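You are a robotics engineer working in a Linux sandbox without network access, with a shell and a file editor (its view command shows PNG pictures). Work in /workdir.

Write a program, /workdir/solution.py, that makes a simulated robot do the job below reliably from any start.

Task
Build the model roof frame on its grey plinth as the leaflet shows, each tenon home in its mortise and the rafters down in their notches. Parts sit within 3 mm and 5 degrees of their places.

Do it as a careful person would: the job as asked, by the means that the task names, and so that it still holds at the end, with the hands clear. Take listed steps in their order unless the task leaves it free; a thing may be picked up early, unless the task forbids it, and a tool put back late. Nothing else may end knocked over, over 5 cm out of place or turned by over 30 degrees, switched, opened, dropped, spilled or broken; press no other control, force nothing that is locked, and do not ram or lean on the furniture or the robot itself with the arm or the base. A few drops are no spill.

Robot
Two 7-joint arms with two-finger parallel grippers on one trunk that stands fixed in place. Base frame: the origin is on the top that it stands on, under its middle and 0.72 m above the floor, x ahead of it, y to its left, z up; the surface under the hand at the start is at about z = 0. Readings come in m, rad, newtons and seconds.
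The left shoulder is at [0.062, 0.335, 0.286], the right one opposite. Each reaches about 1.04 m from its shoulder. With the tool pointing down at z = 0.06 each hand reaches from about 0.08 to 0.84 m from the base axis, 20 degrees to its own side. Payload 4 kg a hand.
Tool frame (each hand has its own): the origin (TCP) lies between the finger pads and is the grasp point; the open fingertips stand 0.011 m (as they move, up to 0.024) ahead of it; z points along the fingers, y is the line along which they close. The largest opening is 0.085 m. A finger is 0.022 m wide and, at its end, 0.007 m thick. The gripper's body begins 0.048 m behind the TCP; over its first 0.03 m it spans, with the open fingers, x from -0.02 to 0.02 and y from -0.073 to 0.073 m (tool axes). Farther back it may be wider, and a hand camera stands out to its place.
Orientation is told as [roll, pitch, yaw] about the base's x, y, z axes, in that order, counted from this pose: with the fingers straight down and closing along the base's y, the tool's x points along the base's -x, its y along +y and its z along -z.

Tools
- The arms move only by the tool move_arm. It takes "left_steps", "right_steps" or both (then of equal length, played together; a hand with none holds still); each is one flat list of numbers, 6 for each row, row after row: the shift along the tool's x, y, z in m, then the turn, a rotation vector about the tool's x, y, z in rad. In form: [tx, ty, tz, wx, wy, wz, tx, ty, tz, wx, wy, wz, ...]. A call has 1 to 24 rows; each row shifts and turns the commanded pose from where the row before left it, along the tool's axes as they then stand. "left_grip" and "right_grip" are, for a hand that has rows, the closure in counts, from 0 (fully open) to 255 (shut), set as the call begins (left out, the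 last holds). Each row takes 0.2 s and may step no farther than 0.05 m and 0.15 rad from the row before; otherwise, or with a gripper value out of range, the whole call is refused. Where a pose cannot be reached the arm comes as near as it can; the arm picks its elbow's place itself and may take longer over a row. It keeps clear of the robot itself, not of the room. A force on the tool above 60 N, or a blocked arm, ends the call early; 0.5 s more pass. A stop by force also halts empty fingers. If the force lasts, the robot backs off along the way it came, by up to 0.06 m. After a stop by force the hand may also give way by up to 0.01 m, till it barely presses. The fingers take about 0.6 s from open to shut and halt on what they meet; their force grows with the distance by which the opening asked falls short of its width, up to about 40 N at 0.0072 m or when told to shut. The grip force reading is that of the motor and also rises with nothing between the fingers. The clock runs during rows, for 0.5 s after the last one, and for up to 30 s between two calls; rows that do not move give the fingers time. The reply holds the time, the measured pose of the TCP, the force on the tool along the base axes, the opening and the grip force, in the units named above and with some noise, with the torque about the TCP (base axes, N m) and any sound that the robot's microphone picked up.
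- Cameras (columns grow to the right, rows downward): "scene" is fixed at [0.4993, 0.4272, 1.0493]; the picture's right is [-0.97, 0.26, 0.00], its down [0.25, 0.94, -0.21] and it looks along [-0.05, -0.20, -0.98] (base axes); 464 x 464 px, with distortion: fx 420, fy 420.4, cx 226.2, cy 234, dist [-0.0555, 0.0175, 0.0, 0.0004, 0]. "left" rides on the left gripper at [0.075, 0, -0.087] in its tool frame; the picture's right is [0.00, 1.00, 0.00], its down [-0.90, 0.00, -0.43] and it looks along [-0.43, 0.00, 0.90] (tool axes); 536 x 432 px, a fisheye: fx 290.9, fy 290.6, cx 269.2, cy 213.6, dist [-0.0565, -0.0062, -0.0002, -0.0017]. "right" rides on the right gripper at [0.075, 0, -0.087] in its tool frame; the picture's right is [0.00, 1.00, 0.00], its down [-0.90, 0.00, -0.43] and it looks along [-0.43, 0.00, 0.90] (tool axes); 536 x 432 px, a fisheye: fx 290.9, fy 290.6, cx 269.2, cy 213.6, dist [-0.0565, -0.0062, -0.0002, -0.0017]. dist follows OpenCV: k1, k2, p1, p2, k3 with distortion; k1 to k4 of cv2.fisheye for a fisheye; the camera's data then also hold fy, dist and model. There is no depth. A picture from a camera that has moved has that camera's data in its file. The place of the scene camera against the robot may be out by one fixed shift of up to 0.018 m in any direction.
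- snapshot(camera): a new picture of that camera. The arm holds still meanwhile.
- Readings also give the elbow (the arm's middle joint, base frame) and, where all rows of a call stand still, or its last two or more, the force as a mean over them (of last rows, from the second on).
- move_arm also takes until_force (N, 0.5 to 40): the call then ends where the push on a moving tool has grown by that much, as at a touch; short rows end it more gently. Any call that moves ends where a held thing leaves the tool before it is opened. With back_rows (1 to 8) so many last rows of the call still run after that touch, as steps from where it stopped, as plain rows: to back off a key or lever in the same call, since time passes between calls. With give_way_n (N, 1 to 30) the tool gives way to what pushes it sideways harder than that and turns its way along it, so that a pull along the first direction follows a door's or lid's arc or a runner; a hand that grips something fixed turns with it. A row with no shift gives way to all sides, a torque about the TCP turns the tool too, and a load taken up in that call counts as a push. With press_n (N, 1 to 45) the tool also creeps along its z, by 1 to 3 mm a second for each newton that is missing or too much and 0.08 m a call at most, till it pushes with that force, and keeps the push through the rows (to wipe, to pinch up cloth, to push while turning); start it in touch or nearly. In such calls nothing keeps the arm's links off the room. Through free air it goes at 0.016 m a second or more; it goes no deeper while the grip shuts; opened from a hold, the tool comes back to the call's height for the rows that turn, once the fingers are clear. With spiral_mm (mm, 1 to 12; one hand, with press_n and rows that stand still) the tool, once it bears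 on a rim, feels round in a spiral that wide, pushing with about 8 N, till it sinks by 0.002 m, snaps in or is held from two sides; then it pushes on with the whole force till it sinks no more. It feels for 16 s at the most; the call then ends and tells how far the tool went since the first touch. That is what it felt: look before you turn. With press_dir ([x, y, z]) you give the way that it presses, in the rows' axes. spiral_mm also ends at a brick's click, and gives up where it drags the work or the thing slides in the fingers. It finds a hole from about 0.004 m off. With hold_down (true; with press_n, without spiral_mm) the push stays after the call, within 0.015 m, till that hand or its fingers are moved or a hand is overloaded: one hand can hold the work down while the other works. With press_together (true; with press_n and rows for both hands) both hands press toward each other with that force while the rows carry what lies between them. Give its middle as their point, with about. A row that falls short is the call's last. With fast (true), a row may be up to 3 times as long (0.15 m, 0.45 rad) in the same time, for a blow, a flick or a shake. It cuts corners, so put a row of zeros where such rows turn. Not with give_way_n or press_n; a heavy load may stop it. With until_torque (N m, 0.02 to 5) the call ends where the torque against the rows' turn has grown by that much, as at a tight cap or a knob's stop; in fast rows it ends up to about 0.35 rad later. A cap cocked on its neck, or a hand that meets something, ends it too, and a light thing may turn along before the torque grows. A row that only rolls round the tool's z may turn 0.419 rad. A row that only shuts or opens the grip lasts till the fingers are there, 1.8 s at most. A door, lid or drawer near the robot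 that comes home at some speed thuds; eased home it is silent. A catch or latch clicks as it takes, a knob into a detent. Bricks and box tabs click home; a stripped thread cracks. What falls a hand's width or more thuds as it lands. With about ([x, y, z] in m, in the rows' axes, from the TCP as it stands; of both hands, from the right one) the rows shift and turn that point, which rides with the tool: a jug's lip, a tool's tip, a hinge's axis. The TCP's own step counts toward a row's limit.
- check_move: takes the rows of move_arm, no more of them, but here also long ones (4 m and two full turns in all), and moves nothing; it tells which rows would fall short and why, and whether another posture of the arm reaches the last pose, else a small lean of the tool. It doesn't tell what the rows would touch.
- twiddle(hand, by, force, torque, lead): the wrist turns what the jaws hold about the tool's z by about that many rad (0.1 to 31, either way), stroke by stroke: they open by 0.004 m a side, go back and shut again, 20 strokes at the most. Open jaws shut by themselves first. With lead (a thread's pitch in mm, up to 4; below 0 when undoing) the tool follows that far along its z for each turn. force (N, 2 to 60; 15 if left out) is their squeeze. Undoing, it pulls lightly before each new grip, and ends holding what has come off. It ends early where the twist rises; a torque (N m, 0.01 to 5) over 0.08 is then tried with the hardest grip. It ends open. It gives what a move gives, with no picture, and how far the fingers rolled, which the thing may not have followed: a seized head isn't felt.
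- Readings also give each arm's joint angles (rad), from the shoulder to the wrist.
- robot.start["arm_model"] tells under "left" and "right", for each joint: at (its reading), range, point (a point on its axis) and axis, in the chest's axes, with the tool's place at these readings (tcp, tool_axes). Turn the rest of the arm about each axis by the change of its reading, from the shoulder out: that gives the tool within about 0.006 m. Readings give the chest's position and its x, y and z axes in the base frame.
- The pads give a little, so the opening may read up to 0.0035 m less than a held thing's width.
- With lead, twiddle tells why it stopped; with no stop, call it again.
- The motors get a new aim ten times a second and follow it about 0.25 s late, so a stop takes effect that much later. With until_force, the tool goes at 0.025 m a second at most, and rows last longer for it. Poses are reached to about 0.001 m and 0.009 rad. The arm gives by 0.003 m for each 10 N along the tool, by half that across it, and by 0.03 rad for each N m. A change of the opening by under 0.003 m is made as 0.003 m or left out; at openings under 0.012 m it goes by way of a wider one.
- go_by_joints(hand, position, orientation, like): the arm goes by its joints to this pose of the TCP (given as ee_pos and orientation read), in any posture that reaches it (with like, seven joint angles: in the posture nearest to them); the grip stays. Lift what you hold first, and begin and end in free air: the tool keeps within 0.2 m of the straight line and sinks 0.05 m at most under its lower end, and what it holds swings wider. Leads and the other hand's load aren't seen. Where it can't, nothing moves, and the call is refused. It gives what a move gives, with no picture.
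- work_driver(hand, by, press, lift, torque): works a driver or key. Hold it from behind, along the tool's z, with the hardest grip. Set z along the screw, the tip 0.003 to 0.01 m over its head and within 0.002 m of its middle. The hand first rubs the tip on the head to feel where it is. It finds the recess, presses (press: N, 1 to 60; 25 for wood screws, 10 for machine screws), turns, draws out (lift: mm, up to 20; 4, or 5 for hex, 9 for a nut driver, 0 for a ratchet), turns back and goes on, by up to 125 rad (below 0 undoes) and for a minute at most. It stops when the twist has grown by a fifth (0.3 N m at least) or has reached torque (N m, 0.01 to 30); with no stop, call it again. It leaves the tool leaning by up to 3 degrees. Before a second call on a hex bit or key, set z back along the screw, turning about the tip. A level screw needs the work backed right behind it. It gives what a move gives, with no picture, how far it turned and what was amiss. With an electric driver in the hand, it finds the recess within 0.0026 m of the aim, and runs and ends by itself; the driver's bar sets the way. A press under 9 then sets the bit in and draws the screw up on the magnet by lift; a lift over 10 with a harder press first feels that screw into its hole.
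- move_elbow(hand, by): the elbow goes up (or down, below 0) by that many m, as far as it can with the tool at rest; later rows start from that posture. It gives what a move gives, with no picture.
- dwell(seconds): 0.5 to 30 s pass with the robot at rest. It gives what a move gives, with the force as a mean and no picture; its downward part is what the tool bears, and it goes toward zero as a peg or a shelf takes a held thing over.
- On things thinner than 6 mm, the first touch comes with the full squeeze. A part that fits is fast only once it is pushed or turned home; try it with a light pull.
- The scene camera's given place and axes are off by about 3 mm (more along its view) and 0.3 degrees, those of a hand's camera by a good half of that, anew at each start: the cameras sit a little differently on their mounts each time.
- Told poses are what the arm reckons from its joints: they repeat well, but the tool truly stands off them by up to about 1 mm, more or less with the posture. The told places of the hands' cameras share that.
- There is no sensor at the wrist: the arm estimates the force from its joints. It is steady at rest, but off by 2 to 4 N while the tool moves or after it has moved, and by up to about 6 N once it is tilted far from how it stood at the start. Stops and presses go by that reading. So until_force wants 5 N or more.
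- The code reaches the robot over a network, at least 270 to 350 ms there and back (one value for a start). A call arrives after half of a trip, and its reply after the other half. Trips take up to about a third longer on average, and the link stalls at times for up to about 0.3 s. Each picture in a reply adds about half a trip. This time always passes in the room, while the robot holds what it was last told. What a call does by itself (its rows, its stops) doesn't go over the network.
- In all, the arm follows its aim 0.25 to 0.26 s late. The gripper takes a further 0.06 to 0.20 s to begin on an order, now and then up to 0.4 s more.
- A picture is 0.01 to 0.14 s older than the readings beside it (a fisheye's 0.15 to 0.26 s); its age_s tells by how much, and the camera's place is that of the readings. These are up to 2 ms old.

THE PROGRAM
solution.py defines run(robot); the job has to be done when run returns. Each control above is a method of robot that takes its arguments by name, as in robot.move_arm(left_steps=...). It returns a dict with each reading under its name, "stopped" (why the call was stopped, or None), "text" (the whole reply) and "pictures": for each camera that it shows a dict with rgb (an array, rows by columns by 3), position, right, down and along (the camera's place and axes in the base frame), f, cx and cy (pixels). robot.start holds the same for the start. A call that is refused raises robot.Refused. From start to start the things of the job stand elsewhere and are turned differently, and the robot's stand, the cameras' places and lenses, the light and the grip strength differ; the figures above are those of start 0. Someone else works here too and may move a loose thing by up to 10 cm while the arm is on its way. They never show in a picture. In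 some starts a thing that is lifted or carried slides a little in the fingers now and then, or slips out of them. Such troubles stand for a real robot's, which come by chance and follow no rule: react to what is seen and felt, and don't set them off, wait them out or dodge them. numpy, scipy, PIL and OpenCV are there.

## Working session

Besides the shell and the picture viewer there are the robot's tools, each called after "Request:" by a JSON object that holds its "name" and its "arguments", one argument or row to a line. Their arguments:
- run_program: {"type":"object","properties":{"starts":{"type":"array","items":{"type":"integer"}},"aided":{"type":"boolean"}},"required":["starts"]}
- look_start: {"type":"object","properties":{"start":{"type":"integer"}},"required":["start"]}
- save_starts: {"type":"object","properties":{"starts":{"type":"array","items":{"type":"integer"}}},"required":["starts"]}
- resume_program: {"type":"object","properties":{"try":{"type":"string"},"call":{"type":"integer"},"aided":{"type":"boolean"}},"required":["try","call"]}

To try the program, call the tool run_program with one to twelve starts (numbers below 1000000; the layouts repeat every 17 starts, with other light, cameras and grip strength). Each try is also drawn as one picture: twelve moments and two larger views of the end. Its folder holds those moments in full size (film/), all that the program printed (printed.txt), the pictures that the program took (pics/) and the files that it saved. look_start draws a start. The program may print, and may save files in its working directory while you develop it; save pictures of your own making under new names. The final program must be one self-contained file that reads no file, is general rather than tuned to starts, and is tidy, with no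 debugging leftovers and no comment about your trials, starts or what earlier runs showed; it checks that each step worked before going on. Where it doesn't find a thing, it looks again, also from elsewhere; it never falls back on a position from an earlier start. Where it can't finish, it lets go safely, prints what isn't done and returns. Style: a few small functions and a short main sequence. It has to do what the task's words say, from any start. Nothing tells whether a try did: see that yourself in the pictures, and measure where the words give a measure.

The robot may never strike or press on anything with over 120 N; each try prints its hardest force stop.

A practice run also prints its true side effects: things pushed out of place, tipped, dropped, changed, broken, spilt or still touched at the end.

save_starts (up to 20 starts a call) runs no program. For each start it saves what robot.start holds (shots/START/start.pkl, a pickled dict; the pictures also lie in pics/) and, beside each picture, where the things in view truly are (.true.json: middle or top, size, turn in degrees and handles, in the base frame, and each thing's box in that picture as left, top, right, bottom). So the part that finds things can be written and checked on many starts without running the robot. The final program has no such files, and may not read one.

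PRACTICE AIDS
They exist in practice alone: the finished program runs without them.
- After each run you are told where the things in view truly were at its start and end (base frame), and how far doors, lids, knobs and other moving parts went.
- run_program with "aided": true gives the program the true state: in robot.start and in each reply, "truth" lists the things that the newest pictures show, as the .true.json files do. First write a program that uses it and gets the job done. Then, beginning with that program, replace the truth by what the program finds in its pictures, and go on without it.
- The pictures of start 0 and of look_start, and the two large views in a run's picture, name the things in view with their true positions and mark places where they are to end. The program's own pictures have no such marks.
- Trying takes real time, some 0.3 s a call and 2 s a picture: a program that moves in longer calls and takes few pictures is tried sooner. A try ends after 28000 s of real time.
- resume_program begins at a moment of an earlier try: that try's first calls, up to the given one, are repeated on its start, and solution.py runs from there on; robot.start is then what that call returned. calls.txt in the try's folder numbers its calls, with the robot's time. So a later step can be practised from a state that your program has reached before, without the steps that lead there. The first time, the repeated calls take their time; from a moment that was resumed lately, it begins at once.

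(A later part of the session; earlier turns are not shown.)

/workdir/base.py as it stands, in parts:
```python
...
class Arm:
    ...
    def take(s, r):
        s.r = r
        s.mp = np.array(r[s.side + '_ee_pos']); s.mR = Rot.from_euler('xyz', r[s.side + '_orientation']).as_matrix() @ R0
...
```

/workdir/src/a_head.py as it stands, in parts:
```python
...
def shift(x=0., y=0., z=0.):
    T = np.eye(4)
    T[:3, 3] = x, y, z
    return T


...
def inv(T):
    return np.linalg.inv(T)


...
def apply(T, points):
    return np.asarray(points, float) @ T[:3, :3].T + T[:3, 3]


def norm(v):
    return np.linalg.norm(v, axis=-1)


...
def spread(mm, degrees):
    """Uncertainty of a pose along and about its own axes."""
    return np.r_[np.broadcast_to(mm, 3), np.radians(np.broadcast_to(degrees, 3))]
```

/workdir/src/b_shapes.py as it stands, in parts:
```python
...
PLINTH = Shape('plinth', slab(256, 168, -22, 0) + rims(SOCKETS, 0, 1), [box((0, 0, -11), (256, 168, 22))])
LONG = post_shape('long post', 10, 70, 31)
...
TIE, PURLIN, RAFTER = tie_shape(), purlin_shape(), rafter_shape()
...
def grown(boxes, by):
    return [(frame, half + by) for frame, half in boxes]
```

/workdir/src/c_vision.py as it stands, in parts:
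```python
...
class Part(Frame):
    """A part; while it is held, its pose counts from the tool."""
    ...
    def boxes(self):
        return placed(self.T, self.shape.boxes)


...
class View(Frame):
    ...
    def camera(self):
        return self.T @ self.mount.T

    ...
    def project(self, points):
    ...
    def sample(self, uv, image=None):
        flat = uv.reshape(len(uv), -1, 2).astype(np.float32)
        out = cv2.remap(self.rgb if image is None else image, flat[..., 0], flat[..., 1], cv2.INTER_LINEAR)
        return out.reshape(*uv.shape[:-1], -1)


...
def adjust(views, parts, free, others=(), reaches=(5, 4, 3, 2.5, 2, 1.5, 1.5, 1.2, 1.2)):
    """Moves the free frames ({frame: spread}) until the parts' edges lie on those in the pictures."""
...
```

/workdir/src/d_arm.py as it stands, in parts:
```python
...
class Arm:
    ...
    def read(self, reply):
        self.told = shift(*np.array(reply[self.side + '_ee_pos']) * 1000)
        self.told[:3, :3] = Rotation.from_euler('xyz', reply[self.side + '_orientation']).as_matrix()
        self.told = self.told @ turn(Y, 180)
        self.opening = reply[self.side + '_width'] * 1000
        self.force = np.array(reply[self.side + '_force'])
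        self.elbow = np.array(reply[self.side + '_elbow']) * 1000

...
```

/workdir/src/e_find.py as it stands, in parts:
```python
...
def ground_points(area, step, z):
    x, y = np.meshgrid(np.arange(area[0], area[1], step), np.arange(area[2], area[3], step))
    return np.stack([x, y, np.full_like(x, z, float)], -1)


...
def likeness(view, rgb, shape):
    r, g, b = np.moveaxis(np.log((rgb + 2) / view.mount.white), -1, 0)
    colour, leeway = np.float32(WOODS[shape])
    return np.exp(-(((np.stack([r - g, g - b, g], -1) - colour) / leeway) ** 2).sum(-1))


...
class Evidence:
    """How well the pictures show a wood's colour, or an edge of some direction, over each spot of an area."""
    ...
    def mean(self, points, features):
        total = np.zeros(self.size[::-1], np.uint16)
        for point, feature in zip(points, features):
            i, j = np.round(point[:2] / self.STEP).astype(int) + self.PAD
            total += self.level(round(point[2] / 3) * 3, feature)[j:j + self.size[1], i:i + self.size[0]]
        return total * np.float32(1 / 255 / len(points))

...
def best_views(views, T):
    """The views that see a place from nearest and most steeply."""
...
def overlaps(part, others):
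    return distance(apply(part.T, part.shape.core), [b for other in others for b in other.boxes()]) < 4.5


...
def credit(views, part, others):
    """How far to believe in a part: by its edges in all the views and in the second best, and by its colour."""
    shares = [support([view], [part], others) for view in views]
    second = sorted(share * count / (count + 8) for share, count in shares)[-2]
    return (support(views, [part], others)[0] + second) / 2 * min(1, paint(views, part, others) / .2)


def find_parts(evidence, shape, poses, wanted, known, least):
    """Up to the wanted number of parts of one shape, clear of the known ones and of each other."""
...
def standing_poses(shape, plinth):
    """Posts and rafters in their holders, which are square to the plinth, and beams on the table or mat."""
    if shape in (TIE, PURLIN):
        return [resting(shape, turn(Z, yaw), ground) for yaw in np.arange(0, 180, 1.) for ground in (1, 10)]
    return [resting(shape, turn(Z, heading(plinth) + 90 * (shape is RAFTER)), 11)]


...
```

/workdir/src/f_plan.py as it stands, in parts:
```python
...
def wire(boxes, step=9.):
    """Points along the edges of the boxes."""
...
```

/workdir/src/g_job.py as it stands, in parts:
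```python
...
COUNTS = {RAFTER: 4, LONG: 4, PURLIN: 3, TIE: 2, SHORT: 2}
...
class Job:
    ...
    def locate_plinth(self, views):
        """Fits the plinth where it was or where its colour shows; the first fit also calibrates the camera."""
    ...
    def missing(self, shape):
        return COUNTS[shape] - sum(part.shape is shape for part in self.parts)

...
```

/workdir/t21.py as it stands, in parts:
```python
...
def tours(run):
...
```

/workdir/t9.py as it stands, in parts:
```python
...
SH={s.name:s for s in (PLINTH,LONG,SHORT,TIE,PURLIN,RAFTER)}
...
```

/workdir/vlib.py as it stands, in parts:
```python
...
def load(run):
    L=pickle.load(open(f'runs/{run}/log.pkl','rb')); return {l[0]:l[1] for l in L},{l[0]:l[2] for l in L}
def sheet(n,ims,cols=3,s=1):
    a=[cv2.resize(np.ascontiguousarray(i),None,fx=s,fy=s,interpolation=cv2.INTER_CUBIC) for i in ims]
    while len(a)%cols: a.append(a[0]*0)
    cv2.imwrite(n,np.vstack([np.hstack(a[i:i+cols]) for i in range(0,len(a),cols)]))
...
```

```bash
cd /workdir && cat > t22.py <<'E'
from t21 import *

class Hunt:
    """Scores many poses of one shape at once against pictures in which the known parts are blanked."""
    def __init__(self, evidence, shape, known):
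        self.shape, self.maps = shape, []
        rng = np.random.default_rng(0)
        self.index = rng.choice(np.flatnonzero(shape.length > 9), 48, replace=False)
        self.inner = shape.core[np.linspace(0, len(shape.core) - 1, 12).astype(int)]
        for view, rgb, (xx, xy, yy), weight in zip(evidence.views, evidence.rgb, evidence.gradients, evidence.weights):
            eye = view.camera()[:3, 3]
            weight = weight.copy()
            for b in [b for part in known if part.shape is not PLINTH and not part.held for b in part.boxes()]:
                corners = wire(grown([b], 1), 999) - eye
                cv2.fillConvexPoly(weight, cv2.convexHull(np.int32(400 - 230 * corners[:, :2] / corners[:, 2:])), 0)
            strength = np.sqrt(xx + yy)
            k = np.maximum(strength - 3, 0) / (strength + 7) / (xx + yy + 1e-6)
            colour = likeness(view, rgb, shape)
            near = cv2.dilate(colour, np.ones((5, 5)))
            field = cv2.GaussianBlur(np.dstack([(yy - xx) * k * near, -2 * xy * k * near, colour]), (0, 0), SIG)
            self.maps.append((eye.astype(np.float32), np.dstack([field * weight[..., None], weight]).astype(np.float32).reshape(-1, 4)))

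    def look(self, points):
        for eye, image in self.maps:
            rays = (points[..., :2] - eye[:2]) / (eye[2] - points[..., 2:])
            ij = np.clip(400.5 + 230 * rays, 0, 799).astype(np.int32)
            yield eye, rays, image[ij[..., 1] * 800 + ij[..., 0]]

    def colour(self, points):
        total = sum(found for _, _, found in self.look(points))
        return total[..., 2] / (total[..., 3] + .3)

    def score(self, R, t, edges=True):
        Rt = R.transpose(0, 2, 1).astype(np.float32); t = t.astype(np.float32)[:, None]
        colour = self.colour(np.float32(self.inner) @ Rt + t).mean(1)
        if not edges: return colour
        s = self.shape
        points, tangents, n1, n2 = (np.float32(a[self.index]) @ Rt for a in (s.points, s.tangents, s.n1, s.n2))
        points += t
        total, weights = 0, .3
        for eye, rays, found in self.look(points):
            front = np.maximum(*(np.einsum('nmi,nmi->nm', eye - points, n) for n in (n1, n2))) > 0
            u, v = np.moveaxis(tangents[..., :2] + tangents[..., 2:] * rays, -1, 0)
            total += front * (found[..., 0] * (u * u - v * v) + found[..., 1] * 2 * u * v) / (u * u + v * v + .02)
            weights += front * found[..., 3]
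        return colour * total.sum(1) / (weights.sum(1) + 20)

def hunt(evidence, shape, known, count=10, N=20000):
    h = Hunt(evidence, shape, known); rng = np.random.default_rng(1)
    spots = rng.uniform((100, -20, 0), (1050, 440, 170), (600000, 3)).astype(np.float32)
    chance = h.colour(spots).astype(float) ** 4
    R = Rotation.random(N, random_state=1).as_matrix()
    t = spots[rng.choice(len(spots), N, p=chance / chance.sum())] - np.einsum('nij,nj->ni', R, rng.choice(shape.core, N))
    size = norm(shape.high)
    for keep, mm, rounds, edges in SCHED:
        best = h.score(R, t, edges)
        order = np.argsort(-best)[:keep]; R, t, best = R[order], t[order], best[order]
        for _ in range(rounds):
            step = mm * rng.random((keep, 1)) ** 1
            lever = np.sqrt((shape.high ** 2).sum() - shape.high ** 2)
            R2 = R @ Rotation.from_rotvec(rng.normal(size=(keep, 3)) * step / lever).as_matrix()
            t2 = t + rng.normal(size=(keep, 3)) * step
            new = h.score(R2, t2, edges); up = new > best
            R[up], t[up], best[up] = R2[up], t2[up], new[up]
    out = []
    for i in np.argsort(-best):
        T = shift(*t[i]); T[:3, :3] = R[i]
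        if len(out) < count and all(norm(apply(T, shape.core) - apply(U, shape.core)).mean() > 6 for _, U in out): out.append((best[i], T))
    return out
SIG = 1.5
SCHED = [(5000, 14, 20, False), (1500, 9, 30, False), (1000, 7, 40, True), (300, 4, 80, True)]
if __name__ == '__main__':
    job, get, n = tours(sys.argv[1])
    for k in map(int, sys.argv[2].split(',')):
        views, truth = get(k); ev = Evidence(views, (100, 1050, -20, 440)); job.loose = []; job.locate_plinth(views)
        for shape in COUNTS:
            job.loose += find_parts(ev, shape, standing_poses(shape, job.plinth.T), job.missing(shape), job.parts, .62)
        print(k, ' '.join('%s%.2f%s' % (p.shape.name[0], p.value, '' if min(norm(p.T[:3, 3] - c) for s, c, _ in truth if s is p.shape) < 3 else '!!') for p in job.loose))
        for shape in filter(job.missing, COUNTS):
            t0 = time.time(); out = hunt(ev, shape, job.parts); t1 = time.time() - t0
            res = []
            for v, T in out[:6]:
                bv = best_views(views, T); p = Part(shape, T); adjust(bv, [p], {p: spread(3, 5)}, job.parts)
                res.append('%.3f/%.2f/%.0f' % (v, credit(bv, p, job.parts), min(norm(p.T[:3, 3] - c) for s, c, _ in truth if s is shape)))
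            print('   ', shape.name, job.missing(shape), '%.0fs' % t1, *res, flush=True)
E
(python t22.py 015_start34 1,4,6,12 > /tmp/o1 2>&1 & python t22.py 015_start39 2,3,6,12 > /tmp/o2 2>&1; wait; cat /tmp/o1 /tmp/o2)
```

```text
1 r0.83 r0.81 r0.74 r0.71 l0.76 l0.72 l0.67 n0.95 n0.91 n0.87 t0.96 t0.92 s0.76 s0.74
    long post 1 3s 0.072/0.46/11 0.071/0.28/13 0.070/0.37/17 0.070/0.42/16 0.070/0.25/33 0.070/0.23/10
4 r0.84 r0.83 r0.82 r0.74 n0.93 n0.91 n0.86 t0.92 t0.90 s0.79 s0.71
    long post 4 3s 0.108/0.86/2 0.102/0.85/2 0.096/0.44/7 0.093/0.27/14 0.087/0.33/17 0.086/0.48/4
6 r0.86 r0.83 r0.76 r0.63 n0.96 n0.91 n0.87 t0.92 t0.88 s0.75 s0.74
    long post 4 3s 0.107/0.39/4 0.107/0.84/1 0.104/0.34/21 0.102/0.41/7 0.100/0.33/25 0.099/0.34/19
12 r0.84 r0.80 n0.91 n0.91 n0.87 t0.88 t0.88 s0.77
    rafter pair 2 4s 0.123/0.43/224 0.122/0.33/229 0.114/0.39/232 0.112/0.32/233 0.111/0.21/251 0.110/0.26/240
    long post 4 3s 0.076/0.39/11 0.075/0.24/21 0.072/0.26/15 0.071/0.34/18 0.069/0.70/2 0.068/0.34/22
    short post 1 3s 0.082/0.33/52 0.080/0.46/39 0.078/0.52/50 0.077/0.26/47 0.076/0.27/46 0.076/0.21/63
2 r0.87 r0.81 r0.79 r0.78 l0.76 l0.76 l0.71 n0.95 n0.89 n0.87 t0.89 t0.84 s0.80 s0.73
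    long post 1 3s 0.083/0.81/1 0.072/0.66/2 0.062/0.30/37 0.059/0.29/32 0.057/0.36/57 0.056/0.41/14
3 r0.84 r0.79 r0.77 r0.71 l0.78 n0.94 n0.89 n0.88 t0.94 t0.94 s0.77 s0.70
    long post 3 3s 0.118/0.75/1 0.104/0.49/1 0.101/0.72/4 0.099/0.37/6 0.097/0.43/12 0.097/0.60/2
6 r0.84 r0.83 r0.76 r0.66 l0.69 n0.92 n0.90 n0.89 t0.80 s0.82 s0.72
    long post 3 3s 0.116/0.73/1 0.104/0.65/2 0.088/0.56/3 0.082/0.36/8 0.081/0.57/4 0.080/0.33/10
    tie beam 1 3s 0.218/0.89/1 0.208/0.89/1 0.192/0.39/279 0.189/0.42/278 0.186/0.40/6 0.183/0.34/9
12 r0.88 r0.80 l0.66 n0.91 n0.88 n0.84 t0.72 s0.78
    rafter pair 2 4s 0.147/0.91/1 0.105/0.28/194 0.104/0.28/202 0.100/0.27/233 0.099/0.23/194 0.096/0.26/211
    long post 3 3s 0.120/0.77/1 0.104/0.36/4 0.090/0.20/5 0.089/0.43/3 0.087/0.63/1 0.086/0.32/6
    tie beam 1 3s 0.166/0.36/9 0.159/0.23/14 0.158/0.36/250 0.153/0.78/1 0.152/0.32/249 0.151/0.38/244
    short post 1 3s 0.108/0.35/45 0.106/0.28/39 0.105/0.45/31 0.105/0.52/40 0.103/0.30/33 0.102/0.53/40
```

```bash
cd /workdir && cat > t23.py <<'E'
from t22 import *
job,get,n=tours('015_start34'); views,truth=get(12); ev=Evidence(views,(100,1050,-20,440))
ims=[]
for shape in (LONG,RAFTER):
  h=Hunt(ev,shape,[])
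  for k in (1,):
    m=h.maps[k][1].reshape(800,800,4); c=np.s_[170:520,230:680]
    ims+=[np.uint8(ev.rgb[k][...,::-1])[c],np.uint8(np.clip(np.dstack([m[...,2]/(m[...,3]+1e-3)]*3)*255,0,255))[c],np.uint8(np.clip(128+np.dstack([m[...,0],m[...,1],0*m[...,0]])/(m[...,3:]+1e-3)*400,0,255))[c]]
sheet('v/a.png',ims,3,1.4)
E
python t23.py
```

```text
(no output)
```

View /workdir/v/a.png

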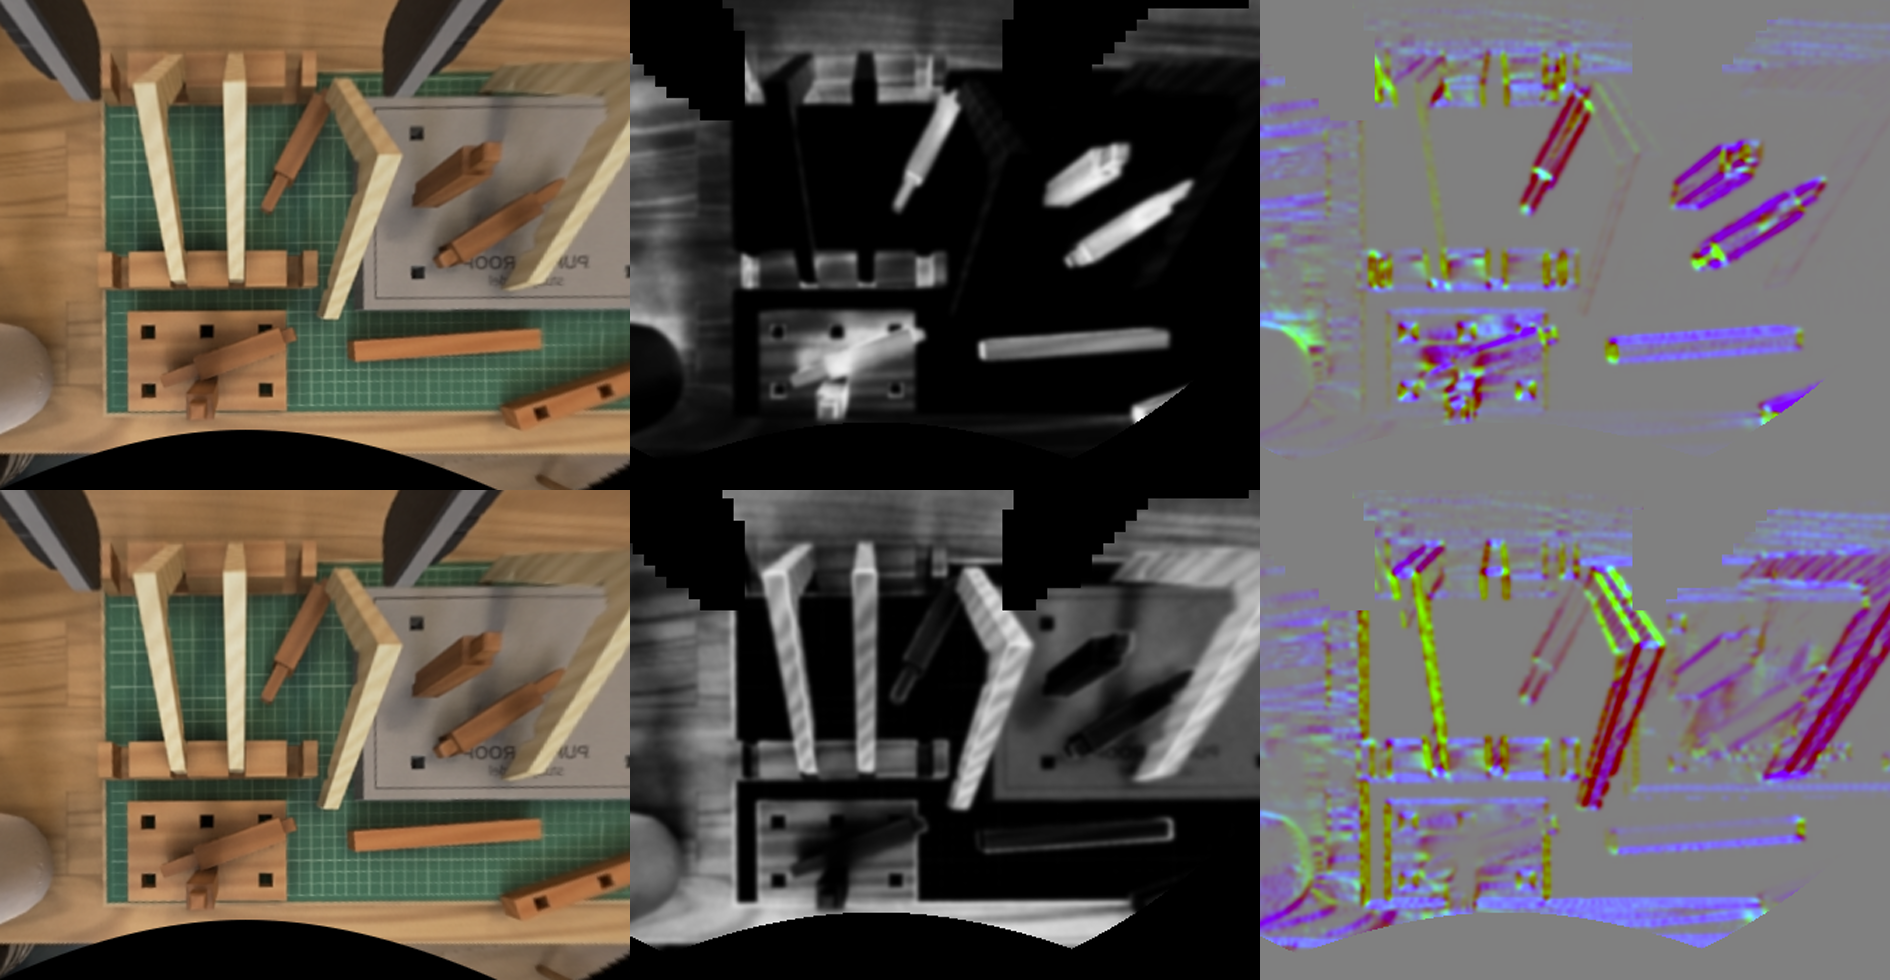

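```bash
cd /workdir && cat > t24.py <<'E'
# benchmark of the hunt: python t24.py RUN tours "PARAMS"
from t21 import *
P=dict(N=40000,pw=3,S=[(3.,6000,12,25),(2.,2000,8,40),(1.,600,6,60),(1.,150,6,150)],dog=.8,count=12,cw=.15,base=3)
if len(sys.argv)>3: P.update(eval('dict(%s)'%sys.argv[3]))
exec(open('hunt.py').read())
def known_of(job,run,k,views,ev):
    f=f'/tmp/known{run}_{k}.pkl'
    job.loose=[]; job.locate_plinth(views)
    if not os.path.exists(f):
        for shape in COUNTS: job.loose+=find_parts(ev,shape,standing_poses(shape,job.plinth.T),job.missing(shape),job.parts,.6)
        pickle.dump([(p.shape.name,p.T) for p in job.loose],open(f,'wb'))
    job.loose=[Part(SH[n],T) for n,T in pickle.load(open(f,'rb'))]
run=sys.argv[1]; job,get,n=tours(run); tot=ok=0; T0=time.time()
for k in map(int,sys.argv[2].split(',')):
    views,truth=get(k); ev=Evidence(views,(100,1050,-20,440)); known_of(job,run,k,views,ev); res=[]
    for shape in COUNTS:
        for _ in range(job.missing(shape)):
            fits=[]
            for v,T in hunt(ev,shape,job.parts):
                bv=best_views(views,T); p=Part(shape,T); adjust(bv,[p],{p:spread(3,5)},job.parts,(3,2.5,2,1.5,1.5,1.2))
                if not overlaps(p,job.parts): fits.append((credit(bv,p,job.parts),v,p))
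            c,v,p=max(fits,key=lambda f:f[0]) if fits else (0,0,p); err=min(norm(p.T[:3,3]-c) for s,c,_ in truth if s is shape)
            good=c>.5 and err<3.5; tot+=1; ok+=good
            res.append('%s%.2f'%(shape.name[0],c)+('' if good else '(!%.0f @%d,%d,%d)'%(err,*p.T[:3,3])))
            if c>.5: job.loose.append(p)
    print(k,*res,flush=True)
print(ok,'/',tot,'%.0fs'%(time.time()-T0))
E
cat > hunt.py <<'E'
def hunt(evidence, shape, known):
    rng = np.random.default_rng(1)
    index = rng.choice(np.flatnonzero(shape.length > 4), 56, replace=False)
    model = [np.float32(a) for a in (shape.core, shape.points[index], shape.tangents[index], shape.n1[index], shape.n2[index])]
    raw = []
    for view, rgb, (xx, xy, yy), weight in zip(evidence.views, evidence.rgb, evidence.gradients, evidence.weights):
        eye, weight = view.camera()[:3, 3].astype(np.float32), weight.copy()
        for b in [b for part in known if part.shape is not PLINTH and not part.held for b in part.boxes()]:
            corners = wire(grown([b], 1), 999) - eye
            cv2.fillConvexPoly(weight, cv2.convexHull(np.int32(400 - 230 * corners[:, :2] / corners[:, 2:])), 0)
        strength, colour = np.sqrt(xx + yy), likeness(view, rgb, shape)
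        k = np.maximum(strength - P['base'], 0) / (strength + 7) / (xx + yy + 1e-6) * np.sqrt(cv2.dilate(colour, np.ones((5, 5))))
        raw.append((eye, np.dstack([(yy - xx) * k, -2 * xy * k]), colour, weight))

    def blurred(s):
        return [(eye, np.float32(np.dstack([cv2.GaussianBlur(f, (0, 0), s * .7) - P['dog'] * cv2.GaussianBlur(f, (0, 0), 2 + 2.5 * s), c, c * 0 + 1]) * w[..., None]).reshape(-1, 4)) for eye, f, c, w in raw]

    def look(points):
        for eye, image in maps:
            rays = (points[..., :2] - eye[:2]) / (eye[2] - points[..., 2:])
            ij = np.clip(400.5 + 230 * rays, 0, 799).astype(np.int32)
            yield eye, rays, image.take(ij[..., 1] * 800 + ij[..., 0], 0)

    def colour(points):
        total = sum(found for _, _, found in look(points))
        return total[..., 2] / (total[..., 3] + .3)

    def score(R, t):
        core, points, tangents, n1, n2 = (a @ np.float32(R).transpose(0, 2, 1) for a in model)
        t = np.float32(t)[:, None]
        points += t
        total, weights = 0, 0
        for eye, rays, found in look(points):
            front = np.maximum(*(np.einsum('nmi,nmi->nm', eye - points, n) for n in (n1, n2))) > 0
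            u, v = np.moveaxis(tangents[..., :2] + tangents[..., 2:] * rays, -1, 0)
            total += front * (found[..., 0] * (u * u - v * v) + found[..., 1] * 2 * u * v) / (u * u + v * v + .02)
            weights += front * found[..., 3]
        return (P['cw'] + colour(core + t).mean(1)) * total.sum(1) / (weights.sum(1) + 20)

    maps = blurred(3); N = P['N']
    spots = rng.uniform((100, -20, 0), (1050, 440, 170), (600000, 3)).astype(np.float32)
    chance = colour(spots).astype(float) ** P['pw']
    R = Rotation.random(N, random_state=1).as_matrix()
    t = spots[rng.choice(len(spots), N, p=chance / chance.sum())] - np.einsum('nij,nj->ni', R, rng.choice(shape.core, N))
    lever = np.sqrt((shape.high ** 2).sum() - shape.high ** 2)
    for blur, keep, mm, rounds in P['S']:
        maps = blurred(blur)
        best = score(R, t)
        order = np.argsort(-best)[:keep]
        R, t, best = R[order], t[order], best[order]
        for _ in range(rounds):
            step = mm * rng.normal(size=(keep, 6)) * rng.random((keep, 1)) * (rng.random((keep, 6)) < .45)
            flip = (rng.random((keep, 1)) < .05) * np.eye(3)[rng.integers(3, size=keep)] * np.pi / 2 * rng.integers(1, 4, (keep, 1))
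            R2 = R @ Rotation.from_rotvec(step[:, 3:] / lever + flip).as_matrix()
            t2 = t + np.einsum('nij,nj->ni', R, step[:, :3] * (1 + shape.high / 80))
            new = score(R2, t2)
            up = new > best
            R[up], t[up], best[up] = R2[up], t2[up], new[up]
    out = []
    for i in np.argsort(-best):
        T = shift(*t[i]); T[:3, :3] = R[i]
        if len(out) < P['count'] and all(norm(apply(T, shape.core) - apply(U, shape.core)).mean() > 4 for _, U in out): out.append((best[i], T))
    return out
E
cat > b.sh <<'E'
(python t24.py 015_start34 1,4,12 "$1" > /tmp/o1 2>&1 & python t24.py 015_start39 2,3,6,12 "$1" > /tmp/o2 2>&1; wait; cat /tmp/o1 /tmp/o2)
E
bash b.sh ""
```

```text
1 l0.78
4 l0.87 l0.81 l0.88 l0.74
12 r0.40(!205 @318,374,-23) r0.40(!205 @318,374,-23) l0.89 l0.75 l0.72 l0.57 s0.32(!68 @287,286,38)
9 / 12 178s
2 l0.82
3 l0.86 l0.76 l0.70
6 l0.81 l0.76 l0.71 t0.90
12 r0.41(!179 @451,374,-6) r0.41(!179 @451,374,-6) l0.79 l0.79 l0.77 t0.79 s0.77
13 / 15 221s
```

```bash
cd /workdir && python - <<'E'
s=open('hunt.py').read()
s=s.replace("return (P['cw'] + colour(core + t).mean(1)) * total.sum(1) / (weights.sum(1) + 20)","return (P['cw'] + colour(core + t).mean(1)) * total.sum(1) / (weights.sum(1) + 20) + np.minimum(points[..., 2].min(1) + 2, 0) / 200")
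s=s.replace("s), c, c * 0 + 1])","s), np.maximum(c - P['cc'] * cv2.GaussianBlur(c, (0, 0), 15), 0), c * 0 + 1])")
open('hunt.py','w').write(s)
s=open('t24.py').read()
s=s.replace("base=3)","base=3,cc=.8,v=0)")
s=s.replace("            c,v,p=max(","            if P['v']: print('   ',*['%.3f/%.2f@%d,%d,%d'%(v,c,*p.T[:3,3]) for c,v,p in fits[:8]])\n            c,v,p=max(")
open('t24.py','w').write(s)
E
(python t24.py 015_start34 8,9,12 "v=1" > /tmp/o1 2>&1 & python t24.py 015_start39 9,10,12 "v=1" > /tmp/o2 2>&1; wait; cat /tmp/o1 /tmp/o2 | cut -c1-150)
```

```text
    0.163/0.88@316,142,18 0.145/0.88@316,142,18 0.134/0.82@317,142,19 0.122/0.78@316,141,16 0.117/0.88@316,142,18 0.116/0.88@316,142,17 0.116/0.85@656
    0.170/0.89@316,142,18 0.142/0.88@316,142,18 0.131/0.87@316,142,18 0.128/0.89@316,142,17 0.123/0.80@317,142,19 0.109/0.32@314,140,21 0.109/0.74@326
    0.122/0.85@656,130,18 0.092/0.59@654,130,15 0.084/0.84@656,130,18 0.075/0.78@654,151,18 0.074/0.36@656,130,27 0.073/0.54@411,187,89 0.071/0.59@658
    0.081/0.74@260,310,31 0.071/0.66@260,310,30 0.071/0.59@411,187,89 0.070/0.54@259,311,40 0.061/0.44@262,311,50 0.060/0.30@260,304,22
    0.095/0.52@411,186,77 0.086/0.51@411,187,79 0.075/0.31@409,188,75 0.073/0.35@411,184,72 0.072/0.45@408,187,72 0.070/0.33@410,187,84 0.069/0.52@411
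8 l0.90 l0.89 l0.85 l0.74 s0.52(!10 @411,186,78)
    0.050/0.33@482,126,131 0.044/0.27@338,358,55 0.043/0.39@676,328,157 0.042/0.22@237,352,131 0.042/0.23@207,352,130 0.041/0.28@573,341,147 0.041/0.2
    0.158/0.83@317,142,18 0.132/0.73@318,142,20 0.113/0.87@656,130,18 0.107/0.68@319,142,22 0.107/0.42@318,136,20 0.105/0.73@326,124,17 0.105/0.68@469
    0.151/0.83@317,142,18 0.125/0.82@317,142,18 0.114/0.59@315,138,16 0.108/0.65@319,142,22 0.107/0.81@317,141,16 0.106/0.73@326,124,17 0.106/0.66@469
    0.104/0.67@469,207,40 0.080/0.80@260,310,30 0.073/0.31@470,207,45 0.072/0.61@451,218,40 0.068/0.46@473,204,40 0.067/0.78@260,310,31 0.063/0.48@463
    0.109/0.66@469,206,40 0.085/0.69@469,207,40 0.074/0.36@468,206,47 0.072/0.61@451,218,40 0.061/0.40@467,208,40
    0.081/0.59@410,187,75 0.066/0.52@410,187,79 0.063/0.38@412,186,81
9 r0.39(!268 @676,328,157) l0.87 l0.83 l0.80 l0.69 s0.59(!7 @410,187,75)
<string>:20: RuntimeWarning: divide by zero encountered in divide
<string>:36: RuntimeWarning: invalid value encountered in subtract
<string>:36: RuntimeWarning: invalid value encountered in multiply
    0.063/0.20@478,155,158 0.060/0.42@343,266,87 0.048/0.12@344,391,163 0.048/0.31@505,344,98 0.048/0.18@298,393,97 0.047/0.23@347,392,195 0.044/0.25@
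    0.063/0.20@478,155,158 0.060/0.42@343,266,87 0.048/0.12@344,391,163 0.048/0.31@505,344,98 0.048/0.18@298,393,97 0.047/0.23@347,392,195 0.044/0.25@
    0.114/0.88@656,130,18 0.106/0.72@469,207,40 0.091/0.62@655,131,21 0.084/0.71@469,207,40 0.083/0.50@316,141,17 0.074/0.55@314,140,16 0.072/0.58@451
    0.105/0.73@469,207,40 0.084/0.74@260,311,30 0.080/0.54@317,141,17 0.078/0.52@468,207,43 0.073/0.40@469,206,45 0.072/0.58@315,139,16 0.071/0.45@317
    0.107/0.73@469,207,40 0.083/0.49@316,141,16 0.071/0.38@469,206,49 0.071/0.45@316,140,19 0.070/0.58@451,218,40 0.064/0.55@471,206,41 0.063/0.48@315
    0.081/0.51@317,141,18 0.072/0.56@314,140,16 0.065/0.49@318,141,21 0.058/0.39@318,141,27 0.054/0.35@263,291,26 0.054/0.38@316,141,33 0.052/0.41@316
    0.072/0.56@411,186,73 0.068/0.46@409,188,75 0.064/0.37@410,188,78 0.060/0.41@411,186,77 0.059/0.39@409,188,79 0.053/0.33@407,190,80
12 r0.42(!71 @343,266,87) r0.42(!71 @343,266,87) l0.88 l0.74 l0.73 l0.56(!4 @314,140,16) s0.56(!4 @411,186,73)
11 / 18 237s
    0.050/0.25@667,160,93 0.049/0.25@731,326,128 0.048/0.34@509,361,50 0.043/0.26@516,360,53 0.043/0.34@500,362,49 0.040/0.34@751,315,177 0.040/0.35@7
    0.145/0.76@403,275,34 0.115/0.76@417,301,23 0.109/0.76@315,329,66 0.103/0.58@402,275,37 0.102/0.54@315,328,65 0.094/0.70@397,307,27 0.090/0.56@416
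    0.125/0.78@417,301,23 0.114/0.76@315,329,66 0.099/0.70@417,301,23 0.096/0.71@397,307,27 0.091/0.55@315,325,62 0.086/0.44@315,320,57 0.085/0.41@314
    0.119/0.78@315,328,65 0.088/0.61@315,314,50 0.084/0.36@315,324,66 0.081/0.43@315,332,62 0.073/0.33@315,326,66 0.065/0.30@315,336,60 0.064/0.45@317
    0.147/0.81@624,206,40 0.145/0.80@624,206,40 0.139/0.81@624,207,40 0.128/0.62@625,207,42 0.119/0.68@624,207,38 0.116/0.31@625,207,47 0.111/0.30@621
    0.098/0.73@312,356,49 0.059/0.30@348,241,18 0.057/0.35@345,242,22 0.057/0.38@337,104,23 0.056/0.50@335,98,21 0.054/0.47@335,97,19
9 r0.37(!89 @674,242,84) l0.76 l0.80 l0.78 t0.81 s0.73
    0.054/0.46@517,354,50 0.048/0.35@496,371,48 0.046/0.40@662,74,75 0.045/0.28@674,187,131 0.045/0.28@355,375,53 0.044/0.27@583,355,47 0.043/0.28@569
    0.120/0.75@403,275,34 0.108/0.68@403,275,35 0.093/0.69@403,275,32 0.089/0.79@316,328,66 0.087/0.71@417,301,24 0.081/0.48@405,276,30 0.079/0.49@402
    0.122/0.76@403,275,34 0.104/0.63@403,275,36 0.092/0.71@403,275,35 0.090/0.45@393,275,33 0.090/0.56@405,275,31 0.088/0.72@417,301,24 0.077/0.43@402
    0.098/0.80@417,301,24 0.083/0.51@416,303,24 0.081/0.77@417,301,23 0.065/0.72@397,307,27 0.062/0.70@397,307,27 0.059/0.33@327,290,25 0.058/0.37@414
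    0.154/0.78@624,207,40 0.151/0.81@624,207,40 0.113/0.64@622,219,40 0.108/0.39@623,207,58 0.107/0.28@624,207,49 0.105/0.36@621,206,44 0.103/0.32@622
    0.079/0.31@383,257,33 0.068/0.24@387,256,41 0.065/0.62@312,356,49 0.059/0.38@330,354,34 0.057/0.43@347,244,20 0.056/0.50@289,100,20 0.056/0.28@399
10 r0.46(!212 @517,354,50) l0.79 l0.76 l0.80 t0.81 s0.62
    0.062/0.27@445,173,126 0.058/0.37@478,227,122 0.054/0.39@502,357,51 0.043/0.29@547,353,58 0.043/0.29@515,374,48 0.041/0.28@477,252,108 0.041/0.20@
    0.062/0.27@445,173,126 0.058/0.37@478,227,122 0.054/0.39@502,357,51 0.043/0.29@547,353,58 0.043/0.29@515,374,48 0.041/0.28@477,252,108 0.041/0.20@
    0.133/0.74@403,290,25 0.111/0.77@315,328,65 0.108/0.77@421,316,23 0.103/0.52@403,290,28 0.098/0.73@403,290,25 0.096/0.67@400,316,27 0.091/0.45@403
    0.132/0.74@403,290,25 0.121/0.74@403,290,25 0.111/0.68@403,290,25 0.109/0.78@421,316,23 0.095/0.68@383,284,29 0.090/0.57@403,290,28 0.088/0.45@404
    0.131/0.71@403,290,25 0.111/0.64@403,289,26 0.110/0.78@403,290,25 0.096/0.70@383,284,29 0.087/0.36@404,291,31 0.083/0.46@404,291,25 0.082/0.38@403
    0.164/0.79@624,206,40 0.159/0.78@624,206,40 0.120/0.41@621,206,45 0.114/0.43@621,206,46 0.109/0.59@623,211,40 0.108/0.31@624,207,46 0.107/0.24@624
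    0.095/0.72@312,355,48 0.080/0.76@312,356,50 0.063/0.53@312,355,43 0.060/0.48@310,356,52 0.057/0.34@379,111,60 0.055/0.33@335,99,22 0.055/0.26@376,
12 r0.39(!153 @502,357,51) r0.39(!153 @502,357,51) l0.77 l0.78 l0.78 t0.79 s0.76
15 / 19 250s
```

```bash
cd /workdir && python - <<'E'
s=open('hunt.py').read()
a=s.index("    maps = blurred(3)"); b=s.index("    out = []")
s=s[:a]+'''    maps = blurred(3); N = P['N']
    spots = rng.uniform((100, -20, 0), (1050, 440, 170), (600000, 3)).astype(np.float32)
    chance = colour(spots).astype(float) ** P['pw']
    faces = Rotation.create_group('O')
    tilts = rng.normal(size=(N, 3)) * rng.random((N, 1)) ** 3 * .7 * (1, 1, 0)
    R = (Rotation.from_rotvec(Z * rng.uniform(0, 7, (N, 1))) * Rotation.from_rotvec(tilts) * faces[rng.integers(24, size=N)]).as_matrix()
    t = spots[rng.choice(len(spots), N, p=chance / chance.sum())] - np.einsum('nij,nj->ni', R, rng.choice(shape.core, N))
    low = (R[:, 2] @ wire(shape.boxes, 999).T).min(1)
    levels = np.array([0, 9, 21, 31, 117, 133])
    ground = levels[abs((t[:, 2] + low)[:, None] - levels).argmin(1)]
    t[:, 2] = np.where(rng.random(N) < .8, ground - low, t[:, 2])
    pre = np.concatenate([colour(np.float32(model[0][::2] @ R[i:i + 20000].transpose(0, 2, 1) + t[i:i + 20000, None])).mean(1) for i in range(0, N, 20000)])
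    order = np.argsort(-pre)[:P['M']]; R, t = R[order], t[order]
    frames, halves = map(np.array, zip(*shape.boxes))
    for blur, keep, mm, rounds in P['S']:
        maps = blurred(blur)
        best = score(R, t)
        order = np.argsort(-best)[:keep]
        R, t, best = R[order], t[order], best[order]
        for _ in range(rounds):
            k = rng.integers(len(frames), size=keep); F, half = frames[k], halves[k]
            lever = np.sqrt((half ** 2).sum(1, keepdims=True) - half ** 2) + 5
            step = mm * rng.normal(size=(keep, 6)) * rng.random((keep, 1)) * (rng.random((keep, 6)) < .45)
            flip = (rng.random((keep, 1)) < P['fl']) * np.eye(3)[rng.integers(3, size=keep)] * np.pi / 2 * rng.integers(1, 4, (keep, 1))
            D = np.tile(np.eye(4), (keep, 1, 1))
            D[:, :3, :3], D[:, :3, 3] = Rotation.from_rotvec(step[:, 3:] / lever + flip).as_matrix(), step[:, :3] * (1 + half / 40)
            D = F @ D @ inv(F)
            R2, t2 = R @ D[:, :3, :3], t + np.einsum('nij,nj->ni', R, D[:, :3, 3])
            new = score(R2, t2)
            up = new > best
            R[up], t[up], best[up] = R2[up], t2[up], new[up]
'''+s[b:]
s=s.replace("total[..., 2] / (total[..., 3] + .3)","total[..., 2] / (total[..., 3] + .3)").replace("(eye[2] - points[..., 2:])","np.maximum(eye[2] - points[..., 2:], 9)")
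open('hunt.py','w').write(s)
s=open('t24.py').read()
s=s.replace("N=40000,","N=400000,M=30000,fl=.1,").replace("for shape in COUNTS:\n        for _","for shape in [s for s in COUNTS if s.name[0] in P.get('only','rlnts')]:\n        for _").replace("fits[:8]","fits[:6]")
open('t24.py','w').write(s)
E
(python t24.py 015_start34 9,12 "v=1,only='rs'" > /tmp/o1 2>&1 & python t24.py 015_start39 9,12 "v=1,only='rs'" > /tmp/o2 2>&1; wait; cat /tmp/o1 /tmp/o2 | cut -c1-150)
```

```text
    0.092/0.88@482,162,76 0.071/0.34@482,146,73 0.064/0.29@481,157,94 0.063/0.49@479,122,126 0.060/0.53@482,144,90 0.060/0.32@449,361,36
    0.111/0.56@454,217,44 0.108/0.72@453,217,40
9 r0.88 s0.72(!59 @453,217,40)
    0.137/0.93@343,195,74 0.119/0.93@343,195,74 0.099/0.91@481,163,76 0.081/0.61@481,161,76 0.074/0.40@342,192,70 0.072/0.47@344,194,78
    0.088/0.50@481,199,127 0.079/0.46@481,164,81 0.069/0.57@481,190,134 0.067/0.38@481,202,126 0.066/0.29@481,130,120 0.065/0.34@480,150,127
    0.105/0.68@453,217,40 0.105/0.69@453,217,40 0.103/0.63@318,140,19
12 r0.93 r0.57(!65 @481,190,134) s0.69(!60 @453,217,40)
2 / 5 67s
    0.124/0.90@667,153,75 0.100/0.91@667,153,75 0.068/0.47@669,156,83 0.067/0.46@668,156,82 0.066/0.29@660,162,96 0.065/0.37@665,156,83
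    0.121/0.63@402,275,34 0.107/0.64@402,275,33 0.096/0.56@315,316,52 0.096/0.65@402,275,34 0.093/0.42@401,275,38 0.090/0.52@385,275,31
9 r0.91 s0.66(!121 @402,275,33)
    0.153/0.90@448,215,76 0.135/0.90@667,153,76 0.132/0.90@448,215,76 0.120/0.74@668,153,76 0.114/0.83@448,214,76 0.106/0.44@449,259,121
    0.141/0.90@667,153,76 0.073/0.45@670,156,83 0.066/0.35@682,191,129 0.064/0.35@679,184,128 0.064/0.36@666,156,84 0.061/0.34@664,154,77
    0.115/0.57@401,289,25 0.108/0.59@385,284,28 0.103/0.56@402,289,25 0.099/0.48@402,291,21 0.097/0.58@385,284,28 0.097/0.58@402,289,25
12 r0.90 r0.90 s0.59(!104 @385,284,28)
3 / 5 68s
```

```bash
cd /workdir && python - <<'E'
s=open('hunt.py').read()
s=s.replace('''        points += t
''','''        points += t
        sunk = np.minimum(points[..., 2].min(1) + 2, 0) / 200
        if blur > 3: return colour(core + t).mean(1) + 5 * sunk
''').replace(" + np.minimum(points[..., 2].min(1) + 2, 0) / 200\n\n"," + sunk\n\n")
s=s.replace('''        order = np.argsort(-best)[:keep]
        R, t''','''        order = np.argsort(-best)[(keep * np.linspace(0, 1, keep, endpoint=False) ** P['ex']).astype(int)] if blur < 3 else np.argsort(-best)[:keep]
        R, t''')
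open('hunt.py','w').write(s)
s=open('t24.py').read()
s=s.replace("N=400000,M=30000,","N=300000,M=20000,ex=2,").replace("S=[(3.,6000,12,25),(2.,2000,8,40),(1.,600,6,60),(1.,150,6,150)]","S=[(4,15000,10,15),(3.,6000,8,25),(2.,2000,6,40),(1.,600,5,60),(1.,200,5,100)]")
open('t24.py','w').write(s)
E
cat > b.sh <<'E'
(python t24.py 015_start34 1,9,12 "$1" > /tmp/o1 2>&1 & python t24.py 015_start39 3,9,12 "$1" > /tmp/o2 2>&1; wait; cat /tmp/o1 /tmp/o2)
E
bash b.sh ""
```

```text
1 l0.78
9 r0.93 l0.82 l0.77 l0.88 l0.00(!67 @410,187,65) s0.00(!0 @411,187,69)
12 r0.93 r0.91 l0.81 l0.83 l0.89 l0.73 s0.00(!1 @410,187,69)
11 / 14 170s
3 l0.86 l0.77 l0.72
9 r0.91 l0.76 l0.79 l0.75 t0.89 s0.75
12 r0.90 r0.91 l0.73 l0.79 l0.77 t0.88 s0.77
16 / 16 190s
```

```bash
cd /workdir && cat > t23.py <<'E'
from t21 import *
job,get,n=tours('015_start34'); views,truth=get(12)
ims=[]
def ortho(v,z,area):
    P=ground_points(area,.5,z); im=np.uint8(v.sample(v.project(P))[...,::-1]).copy()
    for x in range(area[0],area[1],10): im[::5,int((x-area[0])*2)]=255
    for y in range(area[2],area[3],10): im[int((y-area[2])*2),::5]=255
    return im
area=(140,350,50,380)
ims=[ortho(views[k],z,area) for k,z in ((1,21),(6,21),(1,27),(6,27))]
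sheet('v/a.png',ims,4,1.1)
E
python t23.py
```

```text
(no output)
```

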